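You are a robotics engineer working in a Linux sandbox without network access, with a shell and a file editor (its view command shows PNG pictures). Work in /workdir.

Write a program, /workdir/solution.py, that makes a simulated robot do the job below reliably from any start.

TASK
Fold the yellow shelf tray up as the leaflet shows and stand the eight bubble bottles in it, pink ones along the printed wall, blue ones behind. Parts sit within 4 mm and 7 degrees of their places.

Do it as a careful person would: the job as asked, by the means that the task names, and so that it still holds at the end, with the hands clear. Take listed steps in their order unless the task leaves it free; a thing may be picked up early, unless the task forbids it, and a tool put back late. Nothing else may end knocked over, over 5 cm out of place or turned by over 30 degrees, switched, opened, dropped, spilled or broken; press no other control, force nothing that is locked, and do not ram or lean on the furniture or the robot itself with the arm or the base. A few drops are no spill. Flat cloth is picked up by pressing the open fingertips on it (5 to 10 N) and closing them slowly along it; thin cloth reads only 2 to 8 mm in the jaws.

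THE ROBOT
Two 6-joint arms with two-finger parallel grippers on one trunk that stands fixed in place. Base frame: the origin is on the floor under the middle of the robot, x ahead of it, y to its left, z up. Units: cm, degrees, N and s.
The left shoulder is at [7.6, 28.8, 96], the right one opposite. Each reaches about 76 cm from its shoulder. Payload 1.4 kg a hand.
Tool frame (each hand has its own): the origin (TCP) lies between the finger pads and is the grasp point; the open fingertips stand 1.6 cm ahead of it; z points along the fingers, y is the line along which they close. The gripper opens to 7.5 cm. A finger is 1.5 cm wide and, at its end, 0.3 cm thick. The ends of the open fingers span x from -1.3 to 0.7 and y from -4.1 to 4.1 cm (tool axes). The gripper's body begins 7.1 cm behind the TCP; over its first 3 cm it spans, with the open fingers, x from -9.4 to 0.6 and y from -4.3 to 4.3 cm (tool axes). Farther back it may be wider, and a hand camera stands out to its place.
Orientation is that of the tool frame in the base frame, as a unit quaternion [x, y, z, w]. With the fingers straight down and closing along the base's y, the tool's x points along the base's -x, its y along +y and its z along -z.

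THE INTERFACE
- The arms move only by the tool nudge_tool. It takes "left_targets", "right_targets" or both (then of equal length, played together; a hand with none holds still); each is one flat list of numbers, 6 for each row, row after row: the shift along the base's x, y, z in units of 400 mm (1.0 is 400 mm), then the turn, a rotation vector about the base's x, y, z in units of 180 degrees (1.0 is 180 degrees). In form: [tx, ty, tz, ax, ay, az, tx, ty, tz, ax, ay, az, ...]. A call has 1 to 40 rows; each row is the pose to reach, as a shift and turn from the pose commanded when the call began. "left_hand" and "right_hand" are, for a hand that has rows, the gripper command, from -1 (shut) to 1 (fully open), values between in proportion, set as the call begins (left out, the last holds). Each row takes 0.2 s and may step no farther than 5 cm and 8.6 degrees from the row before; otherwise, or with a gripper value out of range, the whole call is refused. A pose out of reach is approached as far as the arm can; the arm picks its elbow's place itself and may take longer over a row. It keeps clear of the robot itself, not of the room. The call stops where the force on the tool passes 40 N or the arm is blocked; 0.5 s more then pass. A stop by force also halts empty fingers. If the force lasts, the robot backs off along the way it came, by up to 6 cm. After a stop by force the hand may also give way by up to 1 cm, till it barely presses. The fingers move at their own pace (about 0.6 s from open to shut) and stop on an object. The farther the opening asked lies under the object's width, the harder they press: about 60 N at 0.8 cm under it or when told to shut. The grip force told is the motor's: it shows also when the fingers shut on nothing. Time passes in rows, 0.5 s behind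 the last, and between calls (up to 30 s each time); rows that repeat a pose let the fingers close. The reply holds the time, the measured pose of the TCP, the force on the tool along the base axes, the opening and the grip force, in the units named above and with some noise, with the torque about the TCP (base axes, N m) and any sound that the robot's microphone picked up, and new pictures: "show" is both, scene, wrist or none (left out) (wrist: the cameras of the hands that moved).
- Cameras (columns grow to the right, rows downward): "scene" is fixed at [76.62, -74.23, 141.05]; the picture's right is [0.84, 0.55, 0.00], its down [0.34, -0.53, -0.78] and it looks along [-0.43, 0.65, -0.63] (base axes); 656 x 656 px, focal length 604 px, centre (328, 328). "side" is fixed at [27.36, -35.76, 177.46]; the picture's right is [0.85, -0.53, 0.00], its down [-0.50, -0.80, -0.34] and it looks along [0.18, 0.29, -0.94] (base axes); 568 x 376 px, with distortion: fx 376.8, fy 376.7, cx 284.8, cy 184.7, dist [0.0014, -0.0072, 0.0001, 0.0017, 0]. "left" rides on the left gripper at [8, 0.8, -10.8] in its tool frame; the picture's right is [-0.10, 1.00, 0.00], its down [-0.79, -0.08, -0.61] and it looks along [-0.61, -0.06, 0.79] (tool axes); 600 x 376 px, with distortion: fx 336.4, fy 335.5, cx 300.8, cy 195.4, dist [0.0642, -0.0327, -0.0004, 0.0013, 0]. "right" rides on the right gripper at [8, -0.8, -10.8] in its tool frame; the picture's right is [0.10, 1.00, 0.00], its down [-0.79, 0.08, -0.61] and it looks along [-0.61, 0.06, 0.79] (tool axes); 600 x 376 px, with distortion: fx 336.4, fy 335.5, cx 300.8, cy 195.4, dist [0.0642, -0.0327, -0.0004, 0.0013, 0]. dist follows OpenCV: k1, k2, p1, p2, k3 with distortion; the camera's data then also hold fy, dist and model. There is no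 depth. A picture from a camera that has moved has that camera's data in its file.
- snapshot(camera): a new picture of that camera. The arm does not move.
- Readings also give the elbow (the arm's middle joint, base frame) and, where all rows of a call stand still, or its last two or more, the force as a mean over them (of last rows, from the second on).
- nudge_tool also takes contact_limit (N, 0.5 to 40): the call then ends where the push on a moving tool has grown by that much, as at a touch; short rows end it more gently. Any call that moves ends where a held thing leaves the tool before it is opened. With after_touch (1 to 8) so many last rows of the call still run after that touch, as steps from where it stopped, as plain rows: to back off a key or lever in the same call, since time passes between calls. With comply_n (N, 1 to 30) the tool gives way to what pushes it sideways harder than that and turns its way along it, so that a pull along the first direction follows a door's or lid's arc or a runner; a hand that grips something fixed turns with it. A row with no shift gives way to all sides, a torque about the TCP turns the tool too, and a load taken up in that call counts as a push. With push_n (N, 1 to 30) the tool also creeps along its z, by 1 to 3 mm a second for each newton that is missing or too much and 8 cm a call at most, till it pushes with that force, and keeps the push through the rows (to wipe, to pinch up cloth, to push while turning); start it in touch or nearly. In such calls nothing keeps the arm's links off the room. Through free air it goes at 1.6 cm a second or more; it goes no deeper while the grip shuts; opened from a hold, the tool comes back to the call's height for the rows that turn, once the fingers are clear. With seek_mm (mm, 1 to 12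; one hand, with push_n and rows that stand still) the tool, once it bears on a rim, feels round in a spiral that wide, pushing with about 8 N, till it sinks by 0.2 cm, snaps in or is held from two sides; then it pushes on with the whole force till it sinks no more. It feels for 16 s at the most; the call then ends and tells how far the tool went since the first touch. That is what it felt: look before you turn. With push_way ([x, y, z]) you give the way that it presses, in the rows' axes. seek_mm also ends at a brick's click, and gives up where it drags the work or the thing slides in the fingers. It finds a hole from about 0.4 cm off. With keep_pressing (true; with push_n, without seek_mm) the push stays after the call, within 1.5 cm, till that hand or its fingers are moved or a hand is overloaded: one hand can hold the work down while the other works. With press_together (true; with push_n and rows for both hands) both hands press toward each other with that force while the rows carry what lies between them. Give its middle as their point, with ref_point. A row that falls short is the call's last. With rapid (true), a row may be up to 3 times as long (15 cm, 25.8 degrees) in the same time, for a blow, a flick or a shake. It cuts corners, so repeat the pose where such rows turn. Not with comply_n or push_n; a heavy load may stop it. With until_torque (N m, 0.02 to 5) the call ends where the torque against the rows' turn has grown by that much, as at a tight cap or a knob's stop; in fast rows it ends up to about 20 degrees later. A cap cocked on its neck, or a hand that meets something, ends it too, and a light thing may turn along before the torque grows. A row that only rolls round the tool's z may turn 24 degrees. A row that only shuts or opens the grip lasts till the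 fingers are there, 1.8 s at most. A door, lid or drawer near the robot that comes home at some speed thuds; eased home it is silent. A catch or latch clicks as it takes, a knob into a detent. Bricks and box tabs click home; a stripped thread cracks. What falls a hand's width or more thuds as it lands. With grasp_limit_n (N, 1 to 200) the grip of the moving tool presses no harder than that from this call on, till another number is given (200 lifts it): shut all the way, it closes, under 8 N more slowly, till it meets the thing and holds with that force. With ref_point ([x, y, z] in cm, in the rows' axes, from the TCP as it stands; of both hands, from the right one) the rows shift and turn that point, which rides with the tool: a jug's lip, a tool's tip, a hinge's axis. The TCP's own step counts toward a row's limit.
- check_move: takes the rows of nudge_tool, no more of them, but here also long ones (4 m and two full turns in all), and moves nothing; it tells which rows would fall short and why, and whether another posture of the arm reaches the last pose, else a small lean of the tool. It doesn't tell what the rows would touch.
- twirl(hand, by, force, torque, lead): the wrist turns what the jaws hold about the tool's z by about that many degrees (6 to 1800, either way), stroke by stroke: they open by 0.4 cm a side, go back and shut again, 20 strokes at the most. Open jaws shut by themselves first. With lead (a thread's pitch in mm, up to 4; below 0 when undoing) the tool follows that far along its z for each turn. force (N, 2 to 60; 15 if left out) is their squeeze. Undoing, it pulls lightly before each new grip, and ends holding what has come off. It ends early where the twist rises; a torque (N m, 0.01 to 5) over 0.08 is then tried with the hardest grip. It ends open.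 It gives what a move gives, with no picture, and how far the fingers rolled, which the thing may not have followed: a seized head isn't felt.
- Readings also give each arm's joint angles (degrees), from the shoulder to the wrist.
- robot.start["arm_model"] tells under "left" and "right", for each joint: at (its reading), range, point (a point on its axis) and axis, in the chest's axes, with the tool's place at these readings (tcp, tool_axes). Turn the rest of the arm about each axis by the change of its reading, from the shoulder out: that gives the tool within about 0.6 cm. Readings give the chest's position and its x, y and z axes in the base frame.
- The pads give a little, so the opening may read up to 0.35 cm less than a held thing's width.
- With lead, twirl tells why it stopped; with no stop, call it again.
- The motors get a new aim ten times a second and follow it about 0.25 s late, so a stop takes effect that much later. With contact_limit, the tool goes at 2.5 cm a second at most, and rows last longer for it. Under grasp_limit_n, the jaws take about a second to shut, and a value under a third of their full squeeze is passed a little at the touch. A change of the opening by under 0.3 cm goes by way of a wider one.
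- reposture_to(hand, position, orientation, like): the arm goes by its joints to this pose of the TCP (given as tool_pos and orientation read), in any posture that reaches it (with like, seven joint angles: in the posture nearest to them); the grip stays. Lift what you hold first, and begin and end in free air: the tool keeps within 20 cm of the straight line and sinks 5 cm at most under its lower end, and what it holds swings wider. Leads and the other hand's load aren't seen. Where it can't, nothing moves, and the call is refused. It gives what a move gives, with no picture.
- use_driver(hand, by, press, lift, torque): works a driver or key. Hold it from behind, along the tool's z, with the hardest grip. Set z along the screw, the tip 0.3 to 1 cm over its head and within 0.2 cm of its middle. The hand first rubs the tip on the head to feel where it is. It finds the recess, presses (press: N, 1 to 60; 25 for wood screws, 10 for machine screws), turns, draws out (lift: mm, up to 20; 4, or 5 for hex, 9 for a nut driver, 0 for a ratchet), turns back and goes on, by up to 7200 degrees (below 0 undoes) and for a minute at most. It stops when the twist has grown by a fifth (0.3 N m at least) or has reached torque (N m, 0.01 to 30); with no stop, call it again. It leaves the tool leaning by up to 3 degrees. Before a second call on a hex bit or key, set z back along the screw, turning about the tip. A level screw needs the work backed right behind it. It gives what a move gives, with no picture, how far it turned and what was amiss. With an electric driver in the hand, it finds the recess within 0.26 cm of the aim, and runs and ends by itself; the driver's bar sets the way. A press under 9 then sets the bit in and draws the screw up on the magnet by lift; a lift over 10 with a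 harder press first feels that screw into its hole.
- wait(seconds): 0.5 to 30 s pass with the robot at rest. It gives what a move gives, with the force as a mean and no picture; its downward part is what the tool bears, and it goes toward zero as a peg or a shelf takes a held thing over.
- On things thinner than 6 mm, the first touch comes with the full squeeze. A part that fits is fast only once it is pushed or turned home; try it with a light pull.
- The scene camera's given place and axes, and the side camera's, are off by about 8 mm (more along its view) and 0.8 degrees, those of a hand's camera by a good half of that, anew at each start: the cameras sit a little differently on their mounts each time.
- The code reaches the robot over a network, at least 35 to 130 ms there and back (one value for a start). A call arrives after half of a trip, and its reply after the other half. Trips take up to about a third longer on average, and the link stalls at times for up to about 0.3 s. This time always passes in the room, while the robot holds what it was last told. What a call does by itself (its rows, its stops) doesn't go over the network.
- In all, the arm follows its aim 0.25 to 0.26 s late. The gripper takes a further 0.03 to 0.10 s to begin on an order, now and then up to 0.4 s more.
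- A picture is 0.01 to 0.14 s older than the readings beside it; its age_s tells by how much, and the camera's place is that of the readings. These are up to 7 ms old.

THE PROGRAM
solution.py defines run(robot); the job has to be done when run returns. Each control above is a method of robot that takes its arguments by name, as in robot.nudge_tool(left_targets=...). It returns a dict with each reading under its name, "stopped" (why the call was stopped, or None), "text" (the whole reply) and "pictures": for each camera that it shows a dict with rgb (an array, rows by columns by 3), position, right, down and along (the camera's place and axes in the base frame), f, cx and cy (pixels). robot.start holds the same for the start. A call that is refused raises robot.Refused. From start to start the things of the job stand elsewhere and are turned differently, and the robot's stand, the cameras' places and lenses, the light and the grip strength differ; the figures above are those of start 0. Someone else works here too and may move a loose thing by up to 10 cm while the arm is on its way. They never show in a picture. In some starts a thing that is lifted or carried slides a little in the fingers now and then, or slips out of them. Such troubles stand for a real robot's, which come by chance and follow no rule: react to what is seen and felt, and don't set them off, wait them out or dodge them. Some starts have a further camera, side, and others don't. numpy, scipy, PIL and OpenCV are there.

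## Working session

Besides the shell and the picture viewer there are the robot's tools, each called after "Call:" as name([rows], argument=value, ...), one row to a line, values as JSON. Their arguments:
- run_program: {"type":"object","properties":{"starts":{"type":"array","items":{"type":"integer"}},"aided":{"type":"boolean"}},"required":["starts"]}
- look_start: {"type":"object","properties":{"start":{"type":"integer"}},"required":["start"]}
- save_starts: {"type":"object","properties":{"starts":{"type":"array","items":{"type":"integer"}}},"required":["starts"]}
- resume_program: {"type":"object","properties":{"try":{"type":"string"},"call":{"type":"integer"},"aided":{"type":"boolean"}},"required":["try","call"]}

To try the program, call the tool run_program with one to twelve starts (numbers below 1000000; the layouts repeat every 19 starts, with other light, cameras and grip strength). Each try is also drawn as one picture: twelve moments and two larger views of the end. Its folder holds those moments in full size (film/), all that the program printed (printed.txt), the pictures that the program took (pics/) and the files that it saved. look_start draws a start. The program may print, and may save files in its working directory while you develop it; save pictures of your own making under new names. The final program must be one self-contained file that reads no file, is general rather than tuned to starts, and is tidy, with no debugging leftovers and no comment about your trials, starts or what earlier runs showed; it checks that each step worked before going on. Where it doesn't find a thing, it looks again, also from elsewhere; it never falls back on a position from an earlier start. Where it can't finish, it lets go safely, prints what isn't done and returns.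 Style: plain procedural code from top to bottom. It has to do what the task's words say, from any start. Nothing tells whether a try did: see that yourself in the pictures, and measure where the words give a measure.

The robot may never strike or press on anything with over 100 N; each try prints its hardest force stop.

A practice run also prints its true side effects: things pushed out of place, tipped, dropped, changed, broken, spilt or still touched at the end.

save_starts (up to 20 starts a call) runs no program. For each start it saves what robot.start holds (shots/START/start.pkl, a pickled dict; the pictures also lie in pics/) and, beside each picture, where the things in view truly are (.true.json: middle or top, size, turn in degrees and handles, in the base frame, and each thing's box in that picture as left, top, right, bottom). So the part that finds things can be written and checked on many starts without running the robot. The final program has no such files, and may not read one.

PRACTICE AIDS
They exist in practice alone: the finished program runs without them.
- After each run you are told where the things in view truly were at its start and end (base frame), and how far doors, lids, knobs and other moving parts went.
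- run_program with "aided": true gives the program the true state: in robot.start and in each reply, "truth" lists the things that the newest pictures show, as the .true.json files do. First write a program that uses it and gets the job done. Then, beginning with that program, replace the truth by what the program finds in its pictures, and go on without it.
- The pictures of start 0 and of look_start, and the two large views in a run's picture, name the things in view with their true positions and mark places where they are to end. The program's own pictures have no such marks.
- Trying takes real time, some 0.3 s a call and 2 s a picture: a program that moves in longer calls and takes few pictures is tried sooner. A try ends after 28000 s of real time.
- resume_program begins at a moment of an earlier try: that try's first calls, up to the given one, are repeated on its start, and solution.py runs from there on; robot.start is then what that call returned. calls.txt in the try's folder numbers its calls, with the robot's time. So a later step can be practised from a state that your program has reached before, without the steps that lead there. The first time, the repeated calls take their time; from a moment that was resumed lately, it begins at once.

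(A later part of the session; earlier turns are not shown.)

Call:
run_program(starts=[32,33,34,35,36,37,27,29], aided=true)

```text
start 32: the program ran to its end; ended at 1934 s after 1243 calls; force stops 0; side effects: none; picture: runs/128_start32/film.png
truly, at the start (base frame, cm): yellow shelf tray middle [36.8, 2.6, 74.1], turned -97.0 degrees; small bubble bottle middle [22.1, 28.5, 79.9], turned 174.0 degrees; small bubble bottle middle [23.3, -21.9, 79.9], turned 23.0 degrees; small bubble bottle middle [25.0, 42.1, 79.9], turned 6.0 degrees; small bubble bottle middle [24.1, -30.9, 79.9], turned 80.0 degrees; small bubble bottle middle [39.7, -32.1, 79.9], turned 12.0 degrees; small bubble bottle middle [44.0, 31.3, 79.9], turned 16.0 degrees; small bubble bottle middle [30.8, -37.1, 79.9], turned 7.0 degrees; small bubble bottle middle [30.7, 27.5, 79.9], turned 150.0 degrees; yellow shelf tray left front ear middle [30.6, 16.0, 74.1], turned to -0.0 degrees (shut 90.0, open 0.0); yellow shelf tray front wall middle [28.9, 3.5, 74.1], turned to -0.0 degrees (shut 90.0, open 0.0); yellow shelf tray left outer wall middle [38.4, 15.5, 74.1], turned to 0.0 degrees (shut 90.0, open 0.0); yellow shelf tray left wall top middle [38.7, 18.2, 74.1], turned to -0.0 degrees (shut 90.0, open 0.0); yellow shelf tray right inner wall middle [34.6, -15.8, 74.1], turned to -0.0 degrees (shut 90.0, open 0.0); yellow shelf tray left inner wall middle [39.0, 21.0, 74.1], turned to -0.0 degrees (shut 90.0, open 0.0); yellow shelf tray right wall top middle [34.9, -13.1, 74.1], turned to -0.0 degrees (shut 90.0, open 0.0)
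truly, at the end (base frame, cm): yellow shelf tray middle [34.0, 2.2, 74.1], turned -80.0 degrees; small bubble bottle middle [36.2, 5.0, 80.2], turned -138.0 degrees; small bubble bottle middle [37.0, 0.2, 80.2], turned 35.0 degrees; small bubble bottle middle [35.3, 9.6, 80.2], turned -18.0 degrees; small bubble bottle middle [37.8, -4.3, 80.2], turned 94.0 degrees; small bubble bottle middle [32.1, -0.7, 80.2], turned 26.0 degrees; small bubble bottle middle [30.3, 9.0, 80.2], turned 23.0 degrees; small bubble bottle middle [32.8, -5.3, 80.2], turned 34.0 degrees; small bubble bottle middle [31.1, 4.2, 80.2], turned 164.0 degrees; yellow shelf tray left wall top middle [32.2, 12.3, 79.0], turned to 89.9 degrees (shut 90.0, open 0.0); yellow shelf tray left outer wall middle [32.2, 12.6, 76.6], turned to 89.4 degrees (shut 90.0, open 0.0); yellow shelf tray left front ear middle [29.1, 11.7, 76.5], turned to 89.4 degrees (shut 90.0, open 0.0); yellow shelf tray left back ear middle [35.4, 12.8, 76.6], turned to 89.4 degrees (shut 90.0, open 0.0); yellow shelf tray left inner wall middle [32.3, 11.9, 76.6], turned to 89.3 degrees (shut 90.0, open 0.0); yellow shelf tray right wall top middle [35.8, -7.9, 79.0], turned to 91.6 degrees (shut 90.0, open 0.0); yellow shelf tray right front ear middle [32.7, -8.4, 76.5], turned to 89.4 degrees (shut 90.0, open 0.0)
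truly, parts that move: yellow shelf tray left front ear turns from 90 (shut) to 0 (open) degrees: -0 at the start, -5.3 to 149.9 on the way, 89.4 at the end; yellow shelf tray front wall turns from 90 (shut) to 0 (open) degrees: -0 at the start, -0 to 144 on the way, 88.5 at the end; yellow shelf tray left outer wall turns from 90 (shut) to 0 (open) degrees: 0 at the start, 0 to 90.6 on the way, 89.4 at the end; yellow shelf tray left wall top turns from 90 (shut) to 0 (open) degrees: -0 at the start, -0 to 98.1 on the way, 89.9 at the end; yellow shelf tray right inner wall turns from 90 (shut) to 0 (open) degrees: -0 at the start, -0 to 104.8 on the way, 87.6 at the end; yellow shelf tray left inner wall turns from 90 (shut) to 0 (open) degrees: -0 at the start, -0 to 110.8 on the way, 89.3 at the end; yellow shelf tray right wall top turns from 90 (shut) to 0 (open) degrees: -0 at the start, -0 to 96.6 on the way, 91.6 at the end; yellow shelf tray right outer wall turns from 90 (shut) to 0 (open) degrees: 0 at the start, 0 to 90.5 on the way, 89.4 at the end
@582 RETRY fill_next () a bottle was not where it had been seen
@605 recount {'blue': 0, 'pink': 0}
@639 RETRY fill_next () a bottle was not where it had been seen
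@662 recount {'blue': 0, 'pink': 0}
@717 RETRY fill_next () the left arm cannot reach [42.9  4.1 91.3]
@740 recount {'blue': 0, 'pink': 0}
@765 RETRY fill_next () the tray has moved
@917 recount {'blue': 0, 'pink': 0}

start 33: the program ran to its end; ended at 1541 s after 905 calls; force stops 0; side effects: none; picture: runs/128_start33/film.png
truly, at the start (base frame, cm): yellow shelf tray middle [36.7, 7.4, 74.1], turned -78.0 degrees; small bubble bottle middle [33.3, 34.7, 79.9], turned 3.0 degrees; small bubble bottle middle [26.6, -20.0, 79.9], turned 32.0 degrees; small bubble bottle middle [27.5, 41.5, 79.9], turned 152.0 degrees; small bubble bottle middle [31.0, -33.0, 79.9], turned 67.0 degrees; small bubble bottle middle [34.7, -21.2, 79.9], turned -70.0 degrees; small bubble bottle middle [51.7, 29.9, 79.9], turned 14.0 degrees; small bubble bottle middle [49.3, -18.3, 79.9], turned -18.0 degrees; small bubble bottle middle [53.3, 49.0, 79.9], turned 21.0 degrees; yellow shelf tray right front ear middle [31.8, -6.5, 74.1], turned to 0.0 degrees (shut 90.0, open 0.0); yellow shelf tray right wall top middle [40.1, -8.0, 74.1], turned to -0.0 degrees (shut 90.0, open 0.0); yellow shelf tray right outer wall middle [39.5, -5.3, 74.1], turned to 0.0 degrees (shut 90.0, open 0.0); yellow shelf tray right inner wall middle [40.7, -10.7, 74.1], turned to -0.0 degrees (shut 90.0, open 0.0); yellow shelf tray front wall middle [29.0, 5.7, 74.1], turned to -0.0 degrees (shut 90.0, open 0.0); yellow shelf tray right back ear middle [47.0, -3.2, 74.1], turned to -0.0 degrees (shut 90.0, open 0.0); yellow shelf tray back wall middle [44.4, 9.1, 74.1], turned to -0.0 degrees (shut 90.0, open 0.0)
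truly, at the end (base frame, cm): yellow shelf tray middle [41.0, 1.8, 74.1], turned -90.0 degrees; small bubble bottle middle [43.7, 4.1, 80.2], turned -8.0 degrees; small bubble bottle middle [43.7, -5.4, 80.2], turned 9.0 degrees; small bubble bottle middle [43.5, 9.2, 80.2], turned 123.0 degrees; small bubble bottle middle [43.7, -0.7, 80.2], turned 76.0 degrees; small bubble bottle middle [38.6, -0.7, 80.2], turned -84.0 degrees; small bubble bottle middle [38.5, 4.4, 80.2], turned 7.0 degrees; small bubble bottle middle [38.6, -5.3, 80.2], turned -32.0 degrees; small bubble bottle middle [38.5, 9.1, 80.2], turned -2.0 degrees; yellow shelf tray left wall top middle [41.0, 12.0, 79.0], turned to 92.4 degrees (shut 90.0, open 0.0); yellow shelf tray left front ear middle [37.8, 12.0, 76.5], turned to 89.4 degrees (shut 90.0, open 0.0); yellow shelf tray left outer wall middle [41.0, 12.4, 76.6], turned to 89.4 degrees (shut 90.0, open 0.0); yellow shelf tray left inner wall middle [41.0, 11.7, 76.6], turned to 86.8 degrees (shut 90.0, open 0.0); yellow shelf tray right wall top middle [41.0, -8.4, 79.0], turned to 89.3 degrees (shut 90.0, open 0.0); yellow shelf tray left back ear middle [44.0, 12.0, 76.4], turned to 89.5 degrees (shut 90.0, open 0.0); yellow shelf tray right front ear middle [37.9, -8.4, 76.5], turned to 89.4 degrees (shut 90.0, open 0.0)
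truly, parts that move: yellow shelf tray right front ear turns from 90 (shut) to 0 (open) degrees: 0 at the start, -6.1 to 146.8 on the way, 89.4 at the end; yellow shelf tray right wall top turns from 90 (shut) to 0 (open) degrees: -0 at the start, -0 to 98.6 on the way, 89.3 at the end; yellow shelf tray right outer wall turns from 90 (shut) to 0 (open) degrees: 0 at the start, 0 to 90.6 on the way, 89.4 at the end; yellow shelf tray right inner wall turns from 90 (shut) to 0 (open) degrees: -0 at the start, -0 to 106.6 on the way, 89.9 at the end; yellow shelf tray front wall turns from 90 (shut) to 0 (open) degrees: -0 at the start, -0 to 144.3 on the way, 88.5 at the end; yellow shelf tray right back ear turns from 90 (shut) to 0 (open) degrees: -0 at the start, -10.5 to 159.1 on the way, 89.5 at the end; yellow shelf tray back wall turns from 90 (shut) to 0 (open) degrees: -0 at the start, -0 to 146.7 on the way, 90.9 at the end; yellow shelf tray left inner wall turns from 90 (shut) to 0 (open) degrees: -0 at the start, -0 to 107.5 on the way, 86.8 at the end

start 34: the program ran to its end; ended at 1565 s after 980 calls; force stops 0; side effects: none; picture: runs/128_start34/film.png
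truly, at the start (base frame, cm): yellow shelf tray middle [50.7, -2.4, 74.1], turned -97.0 degrees; small bubble bottle middle [35.7, 20.1, 79.9], turned -3.0 degrees; small bubble bottle middle [36.6, -32.6, 79.9], turned 19.0 degrees; small bubble bottle middle [40.0, 32.3, 79.9], turned 72.0 degrees; small bubble bottle middle [36.7, -45.6, 79.9], turned -94.0 degrees; small bubble bottle middle [53.4, -32.4, 79.9], turned -51.0 degrees; small bubble bottle middle [53.1, 24.0, 79.9], turned -92.0 degrees; small bubble bottle middle [53.3, -42.9, 79.9], turned 21.0 degrees; small bubble bottle middle [62.8, 25.9, 79.9], turned 76.0 degrees; yellow shelf tray right front ear middle [41.6, -14.0, 74.1], turned to 0.0 degrees (shut 90.0, open 0.0); yellow shelf tray right inner wall middle [48.6, -20.8, 74.1], turned to -0.0 degrees (shut 90.0, open 0.0); yellow shelf tray right wall top middle [48.9, -18.1, 74.1], turned to -0.0 degrees (shut 90.0, open 0.0); yellow shelf tray right outer wall middle [49.2, -15.3, 74.1], turned to 0.0 degrees (shut 90.0, open 0.0); yellow shelf tray front wall middle [42.9, -1.5, 74.1], turned to -0.0 degrees (shut 90.0, open 0.0); yellow shelf tray right back ear middle [57.0, -15.8, 74.1], turned to -0.0 degrees (shut 90.0, open 0.0); yellow shelf tray back wall middle [58.6, -3.3, 74.1], turned to -0.0 degrees (shut 90.0, open 0.0)
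truly, at the end (base frame, cm): yellow shelf tray middle [42.0, 2.2, 74.1], turned -89.0 degrees; small bubble bottle middle [44.5, 9.6, 80.2], turned 12.0 degrees; small bubble bottle middle [44.7, -0.2, 80.2], turned 26.0 degrees; small bubble bottle middle [44.7, 4.5, 80.2], turned 68.0 degrees; small bubble bottle middle [44.8, -4.9, 80.2], turned -65.0 degrees; small bubble bottle middle [39.6, -0.3, 80.2], turned -46.0 degrees; small bubble bottle middle [39.5, 4.7, 80.2], turned -82.0 degrees; small bubble bottle middle [39.6, -5.1, 80.2], turned 39.0 degrees; small bubble bottle middle [39.4, 9.3, 80.2], turned 79.0 degrees; yellow shelf tray left wall top middle [41.9, 12.4, 79.1], turned to 88.4 degrees (shut 90.0, open 0.0); yellow shelf tray left front ear middle [38.7, 12.4, 76.5], turned to 89.4 degrees (shut 90.0, open 0.0); yellow shelf tray left outer wall middle [41.9, 12.7, 76.6], turned to 89.4 degrees (shut 90.0, open 0.0); yellow shelf tray left inner wall middle [41.9, 12.0, 76.7], turned to 90.8 degrees (shut 90.0, open 0.0); yellow shelf tray left back ear middle [45.1, 12.5, 76.6], turned to 89.4 degrees (shut 90.0, open 0.0); yellow shelf tray right wall top middle [42.2, -8.0, 79.0], turned to 91.1 degrees (shut 90.0, open 0.0); yellow shelf tray right front ear middle [39.0, -8.1, 76.5], turned to 89.4 degrees (shut 90.0, open 0.0)
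truly, parts that move: yellow shelf tray right front ear turns from 90 (shut) to 0 (open) degrees: 0 at the start, -18 to 149.9 on the way, 89.4 at the end; yellow shelf tray right inner wall turns from 90 (shut) to 0 (open) degrees: -0 at the start, -0 to 112.1 on the way, 88 at the end; yellow shelf tray right wall top turns from 90 (shut) to 0 (open) degrees: -0 at the start, -0 to 98.4 on the way, 91.1 at the end; yellow shelf tray right outer wall turns from 90 (shut) to 0 (open) degrees: 0 at the start, 0 to 90.6 on the way, 89.4 at the end; yellow shelf tray front wall turns from 90 (shut) to 0 (open) degrees: -0 at the start, -0 to 144.5 on the way, 88.6 at the end; yellow shelf tray right back ear turns from 90 (shut) to 0 (open) degrees: -0 at the start, -23.2 to 144.6 on the way, 89.4 at the end; yellow shelf tray back wall turns from 90 (shut) to 0 (open) degrees: -0 at the start, -0 to 146.5 on the way, 86.2 at the end; yellow shelf tray left front ear turns from 90 (shut) to 0 (open) degrees: -0 at the start, -6.7 to 153 on the way, 89.4 at the end
@173 SHORT call 173 ["left hand out of reach, approached as far as the arm can: row 13 (row 13: the arm can't take that pose from this 
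@173 RETRY begin_walls () a pose was out of reach

start 35: the program ran to its end; ended at 1572 s after 920 calls; force stops 2, the hardest at 40 N; side effects: none; picture: runs/128_start35/film.png
truly, at the start (base frame, cm): yellow shelf tray middle [36.7, -2.9, 74.1], turned -114.0 degrees; small bubble bottle middle [30.9, 24.4, 79.9], turned 30.0 degrees; small bubble bottle middle [32.6, -31.3, 79.9], turned 12.0 degrees; small bubble bottle middle [32.9, 38.2, 79.9], turned 30.0 degrees; small bubble bottle middle [32.3, -44.1, 79.9], turned 22.0 degrees; small bubble bottle middle [44.0, -29.8, 79.9], turned -2.0 degrees; small bubble bottle middle [47.7, 17.5, 79.9], turned 2.0 degrees; small bubble bottle middle [40.3, -44.4, 79.9], turned 46.0 degrees; small bubble bottle middle [38.6, 30.6, 79.9], turned 65.0 degrees; yellow shelf tray right wall top middle [30.2, -17.3, 74.1], turned to -0.0 degrees (shut 90.0, open 0.0); yellow shelf tray right back ear middle [38.7, -17.6, 74.1], turned to 0.0 degrees (shut 90.0, open 0.0); yellow shelf tray right inner wall middle [29.1, -19.8, 74.1], turned to -0.0 degrees (shut 90.0, open 0.0); yellow shelf tray right outer wall middle [31.4, -14.8, 74.1], turned to 0.0 degrees (shut 90.0, open 0.0); yellow shelf tray right front ear middle [24.5, -11.2, 74.1], turned to 0.0 degrees (shut 90.0, open 0.0); yellow shelf tray back wall middle [44.0, -6.2, 74.2], turned to -0.0 degrees (shut 90.0, open 0.0); yellow shelf tray front wall middle [29.5, 0.3, 74.1], turned to -0.0 degrees (shut 90.0, open 0.0)
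truly, at the end (base frame, cm): yellow shelf tray middle [40.1, 1.6, 74.1], turned -90.0 degrees; small bubble bottle middle [42.9, 8.9, 80.2], turned 43.0 degrees; small bubble bottle middle [42.9, -0.6, 80.2], turned 15.0 degrees; small bubble bottle middle [42.9, 4.2, 80.2], turned 13.0 degrees; small bubble bottle middle [42.8, -5.6, 80.2], turned 50.0 degrees; small bubble bottle middle [37.6, -0.7, 80.2], turned -1.0 degrees; small bubble bottle middle [37.7, 8.7, 80.2], turned 18.0 degrees; small bubble bottle middle [37.7, -5.5, 80.2], turned 69.0 degrees; small bubble bottle middle [37.6, 4.2, 80.2], turned 63.0 degrees; yellow shelf tray left wall top middle [40.2, 11.9, 79.0], turned to 91.3 degrees (shut 90.0, open 0.0); yellow shelf tray left front ear middle [37.0, 11.9, 76.5], turned to 89.4 degrees (shut 90.0, open 0.0); yellow shelf tray left outer wall middle [40.2, 12.2, 76.6], turned to 89.4 degrees (shut 90.0, open 0.0); yellow shelf tray left inner wall middle [40.2, 11.5, 76.6], turned to 87.8 degrees (shut 90.0, open 0.0); yellow shelf tray right wall top middle [40.1, -8.6, 79.0], turned to 91.0 degrees (shut 90.0, open 0.0); yellow shelf tray right front ear middle [37.0, -8.6, 76.5], turned to 89.4 degrees (shut 90.0, open 0.0); yellow shelf tray right outer wall middle [40.1, -8.9, 76.6], turned to 89.4 degrees (shut 90.0, open 0.0)
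truly, parts that move: yellow shelf tray right wall top turns from 90 (shut) to 0 (open) degrees: -0 at the start, -0 to 98.3 on the way, 91 at the end; yellow shelf tray right back ear turns from 90 (shut) to 0 (open) degrees: 0 at the start, -22.4 to 141.1 on the way, 89.4 at the end; yellow shelf tray right inner wall turns from 90 (shut) to 0 (open) degrees: -0 at the start, -0 to 112.2 on the way, 88.2 at the end; yellow shelf tray right outer wall turns from 90 (shut) to 0 (open) degrees: 0 at the start, 0 to 90.5 on the way, 89.4 at the end; yellow shelf tray right front ear turns from 90 (shut) to 0 (open) degrees: 0 at the start, -17 to 153 on the way, 89.4 at the end; yellow shelf tray back wall turns from 90 (shut) to 0 (open) degrees: -0 at the start, -0 to 146.2 on the way, 86.1 at the end; yellow shelf tray front wall turns from 90 (shut) to 0 (open) degrees: -0 at the start, -0 to 144.1 on the way, 88.8 at the end; yellow shelf tray left front ear turns from 90 (shut) to 0 (open) degrees: -0 at the start, -5.7 to 148.8 on the way, 89.4 at the end
@161 STOP call 161 stopped in row 3 (right hand): F at 40 N 
@161 RETRY begin_walls () stopped in row 3 (right hand): F at 40 N 
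@305 STOP call 305 stopped in row 1 (left hand): F at 40 N 
@305 RETRY raise_wall ('right', 1) stopped in row 1 (left hand): F at 40 N

start 36: the program ran to its end; ended at 1598 s after 969 calls; force stops 0; side effects: none; picture: runs/128_start36/film.png
truly, at the start (base frame, cm): yellow shelf tray middle [51.9, -10.3, 74.1], turned -89.0 degrees; small bubble bottle middle [42.8, 19.6, 79.9], turned 73.0 degrees; small bubble bottle middle [41.8, -38.3, 79.9], turned 18.0 degrees; small bubble bottle middle [37.8, 31.7, 79.9], turned 5.0 degrees; small bubble bottle middle [46.4, -52.6, 79.9], turned 73.0 degrees; small bubble bottle middle [49.1, -38.1, 79.9], turned -24.0 degrees; small bubble bottle middle [60.8, 14.3, 79.9], turned -23.0 degrees; small bubble bottle middle [62.7, -47.3, 79.9], turned 112.0 degrees; small bubble bottle middle [44.7, 26.9, 79.9], turned 32.0 degrees; yellow shelf tray right front ear middle [44.3, -23.0, 74.1], turned to 0.0 degrees (shut 90.0, open 0.0); yellow shelf tray front wall middle [43.9, -10.4, 74.1], turned to -0.0 degrees (shut 90.0, open 0.0); yellow shelf tray right outer wall middle [52.1, -23.3, 74.1], turned to 0.0 degrees (shut 90.0, open 0.0); yellow shelf tray right wall top middle [52.1, -26.1, 74.1], turned to -0.0 degrees (shut 90.0, open 0.0); yellow shelf tray right inner wall middle [52.2, -28.8, 74.1], turned to -0.0 degrees (shut 90.0, open 0.0); yellow shelf tray left front ear middle [43.9, 2.1, 74.1], turned to -0.0 degrees (shut 90.0, open 0.0); yellow shelf tray right back ear middle [59.8, -22.7, 74.1], turned to -0.0 degrees (shut 90.0, open 0.0)
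truly, at the end (base frame, cm): yellow shelf tray middle [42.1, 1.6, 74.1], turned -90.0 degrees; small bubble bottle middle [44.6, 4.1, 80.2], turned 87.0 degrees; small bubble bottle middle [44.7, -0.9, 80.2], turned 31.0 degrees; small bubble bottle middle [44.8, 8.9, 80.2], turned 0.0 degrees; small bubble bottle middle [44.7, -5.6, 80.2], turned 102.0 degrees; small bubble bottle middle [39.6, -0.7, 80.2], turned -13.0 degrees; small bubble bottle middle [39.8, 8.8, 80.2], turned -9.0 degrees; small bubble bottle middle [39.5, -5.7, 80.2], turned 129.0 degrees; small bubble bottle middle [39.8, 4.1, 80.2], turned 35.0 degrees; yellow shelf tray left wall top middle [42.2, 11.8, 79.0], turned to 92.1 degrees (shut 90.0, open 0.0); yellow shelf tray left front ear middle [39.0, 11.8, 76.5], turned to 89.4 degrees (shut 90.0, open 0.0); yellow shelf tray left outer wall middle [42.2, 12.2, 76.6], turned to 89.4 degrees (shut 90.0, open 0.0); yellow shelf tray left inner wall middle [42.2, 11.4, 76.6], turned to 87.1 degrees (shut 90.0, open 0.0); yellow shelf tray right wall top middle [42.1, -8.6, 79.0], turned to 92.4 degrees (shut 90.0, open 0.0); yellow shelf tray right front ear middle [38.9, -8.6, 76.5], turned to 89.4 degrees (shut 90.0, open 0.0); yellow shelf tray left back ear middle [45.4, 11.8, 76.6], turned to 89.4 degrees (shut 90.0, open 0.0)
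truly, parts that move: yellow shelf tray right front ear turns from 90 (shut) to 0 (open) degrees: 0 at the start, -17.9 to 150.9 on the way, 89.4 at the end; yellow shelf tray front wall turns from 90 (shut) to 0 (open) degrees: -0 at the start, -0 to 144.5 on the way, 88.6 at the end; yellow shelf tray right outer wall turns from 90 (shut) to 0 (open) degrees: 0 at the start, 0 to 90.5 on the way, 89.4 at the end; yellow shelf tray right wall top turns from 90 (shut) to 0 (open) degrees: -0 at the start, -0 to 98.1 on the way, 92.4 at the end; yellow shelf tray right inner wall turns from 90 (shut) to 0 (open) degrees: -0 at the start, -0 to 111.5 on the way, 86.7 at the end; yellow shelf tray left front ear turns from 90 (shut) to 0 (open) degrees: -0 at the start, -6.7 to 154.8 on the way, 89.4 at the end; yellow shelf tray right back ear turns from 90 (shut) to 0 (open) degrees: -0 at the start, -23.3 to 141.6 on the way, 89.4 at the end; yellow shelf tray left inner wall turns from 90 (shut) to 0 (open) degrees: -0 at the start, -0 to 107.1 on the way, 87.1 at the end

start 37: the program ran to its end; ended at 1645 s after 973 calls; force stops 0; side effects: none; picture: runs/128_start37/film.png
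truly, at the start (base frame, cm): yellow shelf tray middle [37.7, -10.1, 74.1], turned -69.0 degrees; small bubble bottle middle [37.6, 20.0, 79.9], turned -171.0 degrees; small bubble bottle middle [35.7, -40.1, 79.9], turned 20.0 degrees; small bubble bottle middle [33.1, 29.6, 79.9], turned 43.0 degrees; small bubble bottle middle [32.1, -52.9, 79.9], turned 39.0 degrees; small bubble bottle middle [57.5, -33.6, 79.9], turned 7.0 degrees; small bubble bottle middle [50.0, 17.3, 79.9], turned -33.0 degrees; small bubble bottle middle [43.8, -41.3, 79.9], turned 14.0 degrees; small bubble bottle middle [48.4, 30.6, 79.9], turned 125.0 degrees; yellow shelf tray right front ear middle [35.0, -24.6, 74.1], turned to 0.0 degrees (shut 90.0, open 0.0); yellow shelf tray front wall middle [30.4, -12.9, 74.1], turned to -0.0 degrees (shut 90.0, open 0.0); yellow shelf tray right outer wall middle [42.4, -22.2, 74.1], turned to 0.0 degrees (shut 90.0, open 0.0); yellow shelf tray right wall top middle [43.5, -24.8, 74.1], turned to -0.0 degrees (shut 90.0, open 0.0); yellow shelf tray right inner wall middle [44.4, -27.3, 74.1], turned to -0.0 degrees (shut 90.0, open 0.0); yellow shelf tray right back ear middle [49.5, -19.0, 74.1], turned to -0.0 degrees (shut 90.0, open 0.0); yellow shelf tray back wall middle [45.1, -7.2, 74.1], turned to -0.0 degrees (shut 90.0, open 0.0)
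truly, at the end (base frame, cm): yellow shelf tray middle [40.3, 2.3, 74.1], turned -89.0 degrees; small bubble bottle middle [42.9, 4.8, 80.2], turned -154.0 degrees; small bubble bottle middle [43.1, -0.2, 80.2], turned 41.0 degrees; small bubble bottle middle [42.6, 9.5, 80.2], turned 44.0 degrees; small bubble bottle middle [42.9, -5.0, 80.2], turned 82.0 degrees; small bubble bottle middle [37.9, -0.4, 80.2], turned 13.0 degrees; small bubble bottle middle [37.7, 9.4, 80.2], turned -17.0 degrees; small bubble bottle middle [37.8, -5.1, 80.2], turned 32.0 degrees; small bubble bottle middle [37.8, 4.7, 80.2], turned 126.0 degrees; yellow shelf tray left wall top middle [40.1, 12.5, 79.0], turned to 91.8 degrees (shut 90.0, open 0.0); yellow shelf tray left front ear middle [36.9, 12.4, 76.5], turned to 89.4 degrees (shut 90.0, open 0.0); yellow shelf tray left outer wall middle [40.1, 12.8, 76.6], turned to 89.4 degrees (shut 90.0, open 0.0); yellow shelf tray left inner wall middle [40.1, 12.1, 76.6], turned to 87.3 degrees (shut 90.0, open 0.0); yellow shelf tray left back ear middle [43.3, 12.5, 76.6], turned to 89.4 degrees (shut 90.0, open 0.0); yellow shelf tray right wall top middle [40.5, -8.0, 79.0], turned to 91.3 degrees (shut 90.0, open 0.0); yellow shelf tray right front ear middle [37.3, -8.0, 76.5], turned to 89.4 degrees (shut 90.0, open 0.0)
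truly, parts that move: yellow shelf tray right front ear turns from 90 (shut) to 0 (open) degrees: 0 at the start, -17.3 to 150.9 on the way, 89.4 at the end; yellow shelf tray front wall turns from 90 (shut) to 0 (open) degrees: -0 at the start, -0 to 144.3 on the way, 88.4 at the end; yellow shelf tray right outer wall turns from 90 (shut) to 0 (open) degrees: 0 at the start, 0 to 90.5 on the way, 89.4 at the end; yellow shelf tray right wall top turns from 90 (shut) to 0 (open) degrees: -0 at the start, -0 to 97.6 on the way, 91.3 at the end; yellow shelf tray right inner wall turns from 90 (shut) to 0 (open) degrees: -0 at the start, -0 to 109.8 on the way, 87.8 at the end; yellow shelf tray right back ear turns from 90 (shut) to 0 (open) degrees: -0 at the start, -23.1 to 140.6 on the way, 89.4 at the end; yellow shelf tray back wall turns from 90 (shut) to 0 (open) degrees: -0 at the start, -0 to 146.5 on the way, 86.1 at the end; yellow shelf tray left inner wall turns from 90 (shut) to 0 (open) degrees: -0 at the start, -0 to 106.3 on the way, 87.3 at the end
@264 RETRY raise_wall ('right', -1) the tray has moved

start 27: the program ran to its end; ended at 1421 s after 866 calls; force stops 0; side effects: none; picture: runs/128_start27/film.png
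truly, at the start (base frame, cm): yellow shelf tray middle [46.4, 6.6, 74.1], turned -59.0 degrees; small bubble bottle middle [33.0, 31.6, 79.9], turned 6.0 degrees; small bubble bottle middle [31.6, -22.3, 79.9], turned -3.0 degrees; small bubble bottle middle [38.5, 44.4, 79.9], turned 45.0 degrees; small bubble bottle middle [39.1, -37.4, 79.9], turned 22.0 degrees; small bubble bottle middle [50.3, -22.1, 79.9], turned -1.0 degrees; small bubble bottle middle [55.3, 23.5, 79.9], turned 30.0 degrees; small bubble bottle middle [48.8, -37.5, 79.9], turned 111.0 degrees; small bubble bottle middle [46.1, 32.1, 79.9], turned -146.0 degrees; yellow shelf tray right front ear middle [46.3, -8.2, 74.1], turned to 0.0 degrees (shut 90.0, open 0.0); yellow shelf tray left front ear middle [33.2, 13.3, 74.1], turned to -0.0 degrees (shut 90.0, open 0.0); yellow shelf tray left wall top middle [38.1, 20.1, 74.1], turned to -0.0 degrees (shut 90.0, open 0.0); yellow shelf tray left outer wall middle [39.6, 17.7, 74.1], turned to 0.0 degrees (shut 90.0, open 0.0); yellow shelf tray left inner wall middle [36.7, 22.4, 74.1], turned to -0.0 degrees (shut 90.0, open 0.0); yellow shelf tray front wall middle [39.6, 2.5, 74.1], turned to -0.0 degrees (shut 90.0, open 0.0); yellow shelf tray right outer wall middle [53.1, -4.5, 74.1], turned to 0.0 degrees (shut 90.0, open 0.0)
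truly, at the end (base frame, cm): yellow shelf tray middle [41.0, 1.7, 74.1], turned -90.0 degrees; small bubble bottle middle [43.6, 4.1, 80.2], turned 0.0 degrees; small bubble bottle middle [43.7, -0.6, 80.2], turned -19.0 degrees; small bubble bottle middle [43.5, 8.8, 80.2], turned 20.0 degrees; small bubble bottle middle [43.6, -5.4, 80.2], turned 36.0 degrees; small bubble bottle middle [38.5, -5.6, 80.2], turned -11.0 degrees; small bubble bottle middle [38.6, 8.8, 80.2], turned 37.0 degrees; small bubble bottle middle [38.6, -0.7, 80.2], turned 121.0 degrees; small bubble bottle middle [38.5, 4.2, 80.2], turned -151.0 degrees; yellow shelf tray left wall top middle [41.0, 12.0, 79.0], turned to 93.5 degrees (shut 90.0, open 0.0); yellow shelf tray left outer wall middle [41.0, 12.3, 76.6], turned to 89.4 degrees (shut 90.0, open 0.0); yellow shelf tray left inner wall middle [41.0, 11.6, 76.6], turned to 85.7 degrees (shut 90.0, open 0.0); yellow shelf tray right wall top middle [41.0, -8.5, 79.0], turned to 92.4 degrees (shut 90.0, open 0.0); yellow shelf tray left back ear middle [44.0, 11.9, 76.4], turned to 89.5 degrees (shut 90.0, open 0.0); yellow shelf tray right front ear middle [37.8, -8.5, 76.5], turned to 89.4 degrees (shut 90.0, open 0.0); yellow shelf tray right outer wall middle [41.0, -8.8, 76.6], turned to 89.4 degrees (shut 90.0, open 0.0)
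truly, parts that move: yellow shelf tray right front ear turns from 90 (shut) to 0 (open) degrees: 0 at the start, -6.6 to 152 on the way, 89.4 at the end; yellow shelf tray left front ear turns from 90 (shut) to 0 (open) degrees: -0 at the start, -17.9 to 152.2 on the way, 89.4 at the end; yellow shelf tray left wall top turns from 90 (shut) to 0 (open) degrees: -0 at the start, -0 to 98.5 on the way, 93.5 at the end; yellow shelf tray left outer wall turns from 90 (shut) to 0 (open) degrees: 0 at the start, 0 to 90.6 on the way, 89.4 at the end; yellow shelf tray left inner wall turns from 90 (shut) to 0 (open) degrees: -0 at the start, -0 to 109.2 on the way, 85.7 at the end; yellow shelf tray front wall turns from 90 (shut) to 0 (open) degrees: -0 at the start, -0 to 144.5 on the way, 88.2 at the end; yellow shelf tray right outer wall turns from 90 (shut) to 0 (open) degrees: 0 at the start, 0 to 90.6 on the way, 89.4 at the end; yellow shelf tray left back ear turns from 90 (shut) to 0 (open) degrees: 0 at the start, -23.7 to 139.7 on the way, 89.5 at the end

start 29: the program ran to its end; ended at 1621 s after 1004 calls; force stops 0; side effects: none; picture: runs/128_start29/film.png
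truly, at the start (base frame, cm): yellow shelf tray middle [49.1, 4.1, 74.1], turned -86.0 degrees; small bubble bottle middle [36.8, 25.4, 79.9], turned 18.0 degrees; small bubble bottle middle [41.9, -31.2, 79.9], turned 53.0 degrees; small bubble bottle middle [38.8, 34.8, 79.9], turned 44.0 degrees; small bubble bottle middle [36.4, -41.8, 79.9], turned -65.0 degrees; small bubble bottle middle [52.5, -32.3, 79.9], turned -9.0 degrees; small bubble bottle middle [55.2, 22.7, 79.9], turned 23.0 degrees; small bubble bottle middle [56.1, -44.7, 79.9], turned -21.0 degrees; small bubble bottle middle [61.7, 42.1, 79.9], turned -4.0 degrees; yellow shelf tray left front ear middle [40.4, 16.1, 74.1], turned to -0.0 degrees (shut 90.0, open 0.0); yellow shelf tray front wall middle [41.2, 3.5, 74.1], turned to -0.0 degrees (shut 90.0, open 0.0); yellow shelf tray left outer wall middle [48.1, 17.1, 74.1], turned to 0.0 degrees (shut 90.0, open 0.0); yellow shelf tray left wall top middle [47.9, 19.9, 74.1], turned to -0.0 degrees (shut 90.0, open 0.0); yellow shelf tray left inner wall middle [47.7, 22.6, 74.1], turned to -0.0 degrees (shut 90.0, open 0.0); yellow shelf tray right front ear middle [42.3, -9.0, 74.1], turned to 0.0 degrees (shut 90.0, open 0.0); yellow shelf tray left back ear middle [55.9, 17.2, 74.1], turned to 0.0 degrees (shut 90.0, open 0.0)
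truly, at the end (base frame, cm): yellow shelf tray middle [42.4, 1.4, 74.1], turned -90.0 degrees; small bubble bottle middle [45.2, 3.7, 80.2], turned 26.0 degrees; small bubble bottle middle [45.2, -1.1, 80.2], turned 56.0 degrees; small bubble bottle middle [45.0, 8.5, 80.2], turned 34.0 degrees; small bubble bottle middle [45.1, -5.7, 80.2], turned -44.0 degrees; small bubble bottle middle [40.0, -1.2, 80.2], turned -5.0 degrees; small bubble bottle middle [40.0, 3.8, 80.2], turned 30.0 degrees; small bubble bottle middle [39.9, -5.8, 80.2], turned -4.0 degrees; small bubble bottle middle [40.0, 8.7, 80.2], turned -17.0 degrees; yellow shelf tray left wall top middle [42.4, 11.6, 79.0], turned to 92.7 degrees (shut 90.0, open 0.0); yellow shelf tray left front ear middle [39.3, 11.6, 76.5], turned to 89.4 degrees (shut 90.0, open 0.0); yellow shelf tray left outer wall middle [42.4, 11.9, 76.6], turned to 89.4 degrees (shut 90.0, open 0.0); yellow shelf tray left inner wall middle [42.4, 11.2, 76.6], turned to 86.4 degrees (shut 90.0, open 0.0); yellow shelf tray left back ear middle [45.7, 11.6, 76.6], turned to 89.4 degrees (shut 90.0, open 0.0); yellow shelf tray right wall top middle [42.5, -8.9, 79.0], turned to 92.7 degrees (shut 90.0, open 0.0); yellow shelf tray right front ear middle [39.3, -8.9, 76.5], turned to 89.4 degrees (shut 90.0, open 0.0)
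truly, parts that move: yellow shelf tray left front ear turns from 90 (shut) to 0 (open) degrees: -0 at the start, -17.6 to 152.4 on the way, 89.4 at the end; yellow shelf tray front wall turns from 90 (shut) to 0 (open) degrees: -0 at the start, -0 to 144.4 on the way, 88.5 at the end; yellow shelf tray left outer wall turns from 90 (shut) to 0 (open) degrees: 0 at the start, 0 to 90.6 on the way, 89.4 at the end; yellow shelf tray left wall top turns from 90 (shut) to 0 (open) degrees: -0 at the start, -0 to 98.8 on the way, 92.7 at the end; yellow shelf tray left inner wall turns from 90 (shut) to 0 (open) degrees: -0 at the start, -0 to 110.8 on the way, 86.4 at the end; yellow shelf tray right front ear turns from 90 (shut) to 0 (open) degrees: 0 at the start, -6.3 to 147 on the way, 89.4 at the end; yellow shelf tray left back ear turns from 90 (shut) to 0 (open) degrees: 0 at the start, -23 to 160 on the way, 89.4 at the end; yellow shelf tray right inner wall turns from 90 (shut) to 0 (open) degrees: -0 at the start, -0 to 110.9 on the way, 86.5 at the end
@197 SHORT call 197 ["right hand out of reach, approached as far as the arm can: row 4 (row 4: the arm can't take that pose from this p
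@197 RETRY begin_walls () a pose was out of reach
```

```bash
cd /workdir && grep -n "checkpoint fold_ends" runs/128_start32/log.txt && awk '/checkpoint fold_ends/{f=1} f' runs/128_start32/log.txt | cut -c1-260 | head -70
```

```text
91:checkpoint fold_ends call 541
checkpoint fold_ends call 541
clock 898.8

 slots 0.68 [39.28  1.77 -0.39] 
 slots 0.69 [39.38  1.76 -0.38] 
bring blue [21.47 28.8 ] [26. 26.] [41.57 16.21] 1.2 10 
RETRY fill_next () a bottle was not where it had been seen

recount {'blue': 0, 'pink': 0}

 slots 0.67 [39.35  1.86 -0.3 ] 
bring blue [21.51 28.75] [26. 26.] [41.52 16.3 ] 1.2 10 
RETRY fill_next () a bottle was not where it had been seen

recount {'blue': 0, 'pink': 0}

 slots 0.67 [39.36  1.83 -0.24] 
bring blue [21.5  28.79] [26. 26.] [41.51 16.28] 1.2 10 gap 2.86 27 [-0.03  0.11  0.74] in jaws 27 27 [-0.25 -0.09  0.09] [-0.19  1.03] down [ 0.41 -0.28  0.19]
RETRY fill_next () the left arm cannot reach [42.9  4.1 91.3]

recount {'blue': 0, 'pink': 0}

 slots 0.19 [36.92  3.05 10.28] 
RETRY fill_next () the tray has moved

 slots 0.7 [33.7   2.66 10.81] 
bring blue [ 38.95 -42.67] [ 48. -36.] [ 38.47 -11.15] 1.2 15 gap 2.88 28 [-0.23 -0.02  0.68] in jaws 28 28 [ 0.   -0.02 -0.  ] [-0.14 -0.07] down [-0.03  0.02  0.17]
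 slots 0.69 [33.71  2.65 10.71] 72 [ 0.25 -0.07] [ 0.27 -0.03]; 
 nudge [ 2.55 -2.4 ] down [-0.06 -0.    0.04]
 slots 0.69 [33.73  2.66 10.69] 72 [ 0.07 -0.22] [ 0.04 -0.19]; 
 nudge [ 2.55 -2.4 ] down [-0.01 -0.01  0.02]
 slots 0.68 [33.68  2.66 10.79] 72 [ 0.04 -0.15] [ 0.06 -0.09]; 
 slots 0.68 [33.7   2.34 10.22] 2 [0.61 0.02] [ 0.06 -4.89]; 
bring blue [24.35 42.33] [26. 40.] [33.19 16.94] 1.2 15 gap 2.84 28 [0.11 0.01 0.53] in jaws 27 28 [-0.03 -0.01  0.07] [0.13 0.18] down [ 0.04 -0.   -0.  ]
 slots 0.67 [33.62  2.24 10.05] 69 [ 0.2  -0.29] [ 0.19 -0.27]; 
 nudge [2.55 7.2 ] down [ 0.03 -0.01  0.04]
 slots 0.65 [33.61  2.23 10.06] 67 [-0.04 -0.14] [ 0.02 -0.14]; 
recount {'blue': 0, 'pink': 0}

 slots 0.65 [33.65  2.32 10.12] 67 [-0.02 -0.16] [ 0.02 -0.14]; 
bring blue [42.46  4.48] [42.  6.] [42.4   6.48] 1.2 15 gap 2.86 28 [-0.07  0.03  0.69] in jaws 26 27 [ 0.13 -0.09 -0.03] [-0.32 -0.53] down [0.01 0.02 0.05]
 slots 0.63 [33.69  2.3  10.22] 70 [-0.03 -0.17] [ 0.02 -0.14]; 57 [-0.27 -0.14] [-0.33 -0.15]; 
 nudge [2.55 2.4 ] down [ 0.07 -0.02  0.02]
 slots 0.64 [33.65  2.31 10.13] 69 [-0.03 -0.14] [ 0.02 -0.14]; 54 [ 0.06 -0.08] [ 0.1  -0.02]; 
 slots 0.7 [33.64  2.73 10.89] 69 [ 0.05 -0.15] [ 0.06 -0.09]; 
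bring blue [ 31.49 -44.71] [ 48. -38.] [ 38.43 -11.07] 1.2 15 gap 2.88 29 [ 0.01 -0.03  0.69] in jaws 30 31 [-0.04  0.07  0.04] [0.08 0.19] down [-0.01 -0.    0.09]
 slots 0.67 [33.63  2.73 10.88] 48 [ 0.03 -0.13] [ 0.06 -0.09]; 60 [0.07 0.14] [0.06 0.14]; 
 slots 0.61 [33.68  2.35 10.22] 68 [-0.02 -0.12] [ 0.02 -0.14]; 57 [ 0.08 -0.06] [ 0.1  -0.02]; 
bring pink [33.12 35.62] [32. 24.] [28.15 16.05] 1.2 15 gap 2.86 29 [0.12 0.07 0.48] in jaws 29 30 [-0.13 -0.07  0.09] [-0.17  0.5 ] down [-0.01  0.1   0.1 ]
 slots 0.57 [33.7   2.35 10.38] 70 [-0.04 -0.08] [ 0.02 -0.14]; 51 [ 0.04 -0.01] [ 0.1  -0.02]; 67 [0.18 0.31] [0.27 0.24]; 
 nudge [-2.55  2.4 ] down [ 0.   -0.06  0.11]
 slots 0.57 [33.67  2.34 10.21] 70 [-0.05 -0.09] [ 0.02 -0.14]; 52 [ 0.04 -0.01] [ 0.1  -0.02]; 68 [0.13 0.07] [0.24 0.04]; 
 slots 0.68 [33.68  2.65 10.75] 50 [ 0.05 -0.13] [ 0.06 -0.09]; 58 [0.08 0.14] [0.06 0.14]; 
bring pink [ 39.93 -35.01] [ 38. -28.] [ 33.42 -12.12] 1.2 15 gap 2.88 28 [-0.08 -0.02  0.63] in jaws 29 30 [-0.03  0.01 -0.  ] [-0.08  0.17] down [0.1  0.12 0.27]
 slots 0.69 [33.68  2.67 10.87] 45 [-0.   -0.16] [ 0.06 -0.09]; 58 [0.07 0.14] [0.06 0.14]; 71 [0.25 0.02] [0.31 0.05]; 
 nudge [-2.55 -2.4 ] down [-0.05 -0.01  0.04]
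 slots 0.66 [33.68  2.68 10.86] 45 [-0.01 -0.18] [ 0.06 -0.09]; 60 [0.06 0.14] [0.06 0.14]; 75 [ 0.09 -0.15] [ 0.18 -0.13]; 
 slots 0.62 [33.66  2.34 10.12] 70 [-0.06 -0.1 ] [ 0.02 -0.14]; 51 [ 0.03 -0.04] [ 0.1  -0.02]; 73 [0.17 0.03] [0.24 0.04]; 
bring pink [44.2  35.01] [40. 30.] [28.16 16.04] 1.2 15 gap 2.88 33 [-0.11  0.06  0.38] in jaws 31 33 [-0.09 -0.02  0.12] [-0.02  0.28] down [-0.01  0.01  0.23]
 slots 0.62 [33.67  2.33 10.24] 58 [-0.06 -0.1 ] [ 0.02 -0.14]; 46 [ 0.02 -0.02] [ 0.1  -0.02]; 60 [ 0.2  -0.06] [0.24 0.04]; 69 [ 0.22 -0.05] [0.27 0.01]; 
 nudge [-2.55  7.2 ] down [0.02 0.06 0.04]
 slots 0.59 [33.64  2.34 10.07] 59 [-0.07 -0.09] [ 0.02 -0.14]; 46 [0.04 0.01] [ 0.1  -0.02]; 59 [ 0.2  -0.04] [0.24 0.04]; 69 [0.02 0.1 ] [0.09 0.14]; 
 slots 0.63 [33.7   2.66 10.82] 45 [ 0.01 -0.14] [ 0.06 -0.09]; 59 [0.08 0.15] [0.06 0.14]; 73 [ 0.1  -0.14] [ 0.18 -0.13]; 
bring pink [ 30.61 -36.98] [ 32. -30.] [ 33.46 -12.11] 1.2 15 gap 2.88 29 [ 0.01 -0.04  0.58] in jaws 29 29 [-0.06  0.    0.01] [-0.06  0.26] down [0.01 0.02 0.2 ]
 slots 0.64 [33.7   2.67 10.77] 44 [-0.01 -0.17] [ 0.06 -0.09]; 53 [0.05 0.17] [0.06 0.14]; 60 [ 0.09 -0.06] [ 0.18 -0.13]; 71 [0.07 0.02] [0.07 0.02]; 
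 slots 0.59 [33.63  2.32  9.97] 60 [-0.06 -0.09] [ 0.02 -0.14]; 47 [0.07 0.06] [ 0.1  -0.02]; 60 [0.27 0.01] [0.24 0.04]; 68 [0.08 0.13] [0.09 0.14]; 
 nudge [-2.55  2.4 ] down [ 0.02 -0.03  0.06]
 slots 0.62 [33.64  2.34 10.05] 59 [-0.06 -0.1 ] [ 0.02 -0.14]; 45 [0.06 0.05] [ 0.1  -0.02]; 62 [0.15 0.04] [0.04 0.07]; 71 [0.08 0.12] [0.09 0.14]; 
 slots 0.61 [33.66  2.7  10.97] 44 [-0.01 -0.19] [ 0.06 -0.09]; 53 [0.04 0.13] [0.06 0.14]; 60 [ 0.11 -0.08] [ 0.18 -0.13]; 72 [0.07 0.  ] [0.07 0.02]; 
checkpoint fill_tray call 1240
```

View /workdir/runs/128_start32/film.png

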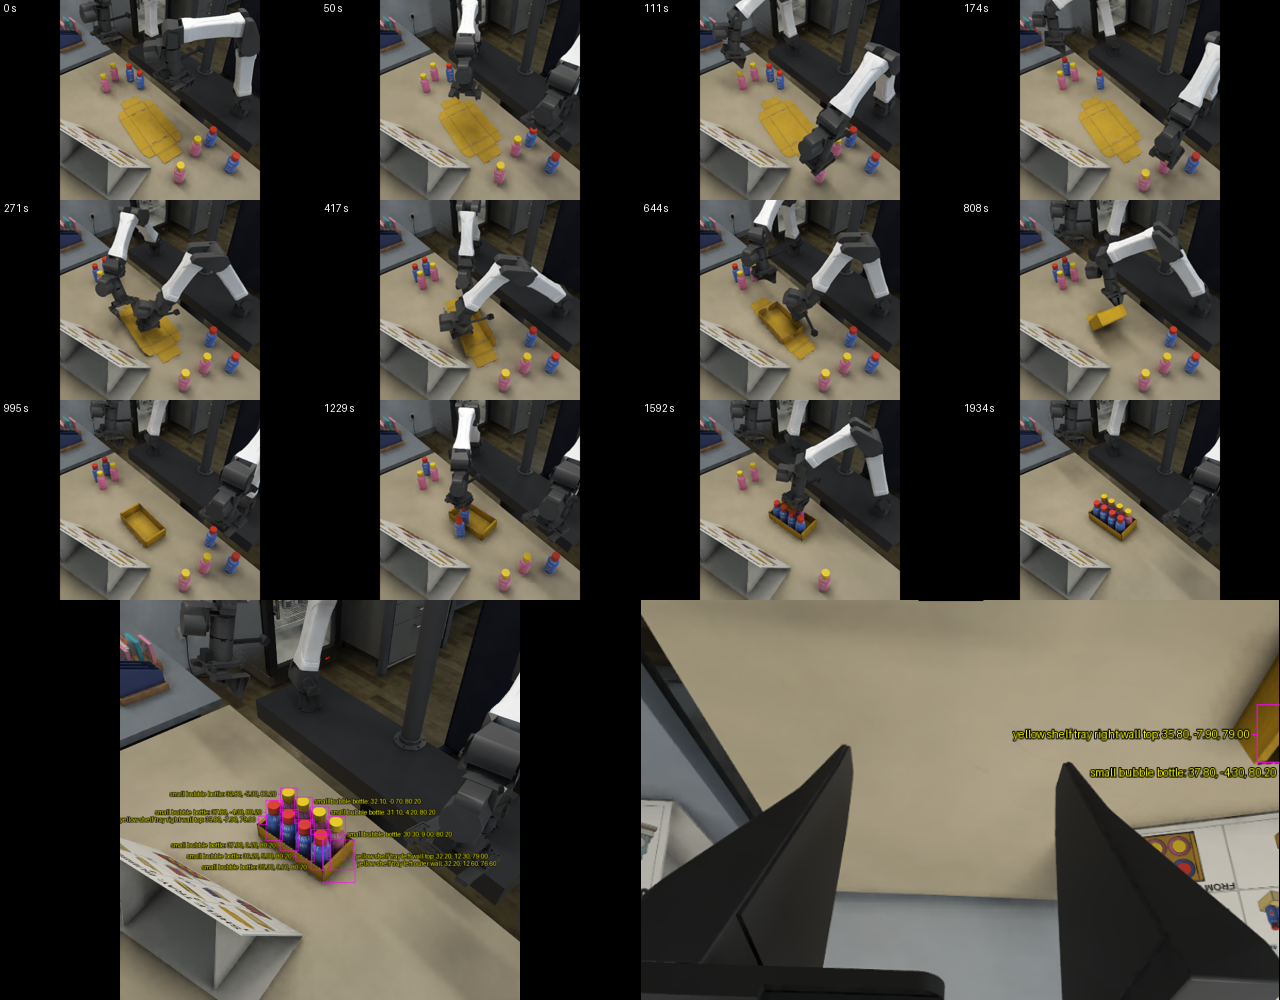

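```bash
cd /workdir && ls runs/128_start32/pics | wc -l; grep -n "show" runs/128_start32/calls.txt | awk -F: '$1>575 && $1<700' | cut -c1-150 | head -30; ls runs/128_start32/pics | grep png | sed -n 60,100p | tr '\n' ' '
```

```text
404
1200_left.png 1203_left.png 1220_left.png 1222_left.png 1242_left.png 1244_left.png 1247_right.png 1249_right.png 124_right.png 1252_right.png 1257_right.png 1260_right.png 1277_right.png 1279_right.png 1282_left.png 1284_left.png 128_right.png 1303_left.png 1305_left.png 1308_right.png 1310_right.png 141_left.png 148_left.png 152_left.png 167_right.png 174_right.png 178_right.png 193_right.png 199_right.png 228_right.png 260_right.png 264_right.png 269_right.png 294_right.png 327_right.png 330_left.png 340_left.png 351_left.png 357_left.png 369_left.png 380_left.png 
```

```bash
cd /workdir && ls runs/128_start32/pics | grep png | sort -n | awk -F_ '$1>560 && $1<760' | tr '\n' ' '; sed -n 578,584p runs/128_start32/calls.txt | cut -c1-150
```

```text
568_right.png 574_right.png 576_right.png 587_right.png 593_right.png 602_left.png 604_left.png 606_left.png 608_left.png 638_left.png 645_left.png 647_left.png 650_left.png 652_left.png 655_right.png 657_right.png 659_right.png 661_right.png 664_left.png 666_left.png 696_left.png 703_left.png 706_left.png 708_left.png 710_left.png 713_right.png 715_right.png 717_right.png 719_right.png 722_left.png 724_left.png 754_left.png 578 926.0 s check_move
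579 926.1 s check_move
580 926.2 s check_move
581 928.9 s nudge_tool
582 929.7 s nudge_tool
583 931.2 s nudge_tool
584 932.7 s nudge_tool
```

```bash
cd /workdir && python3 -c "
import cv2,numpy as np
p='runs/128_start32/pics/'
cv2.imwrite('pics/a.png',np.vstack([np.hstack([cv2.imread(p+a+'_left.png') for a in r]) for r in (('638','696'),('754','761'))] if cv2.imread(p+'761_left.png') is not None else [np.hstack([cv2.imread(p+a+'_left.png') for a in ('638','696','754')])]))"
```

```text
[ WARN:0@0.012] global loadsave.cpp:275 findDecoder imread_('runs/128_start32/pics/761_left.png'): can't open/read file: check file path/integrity
```

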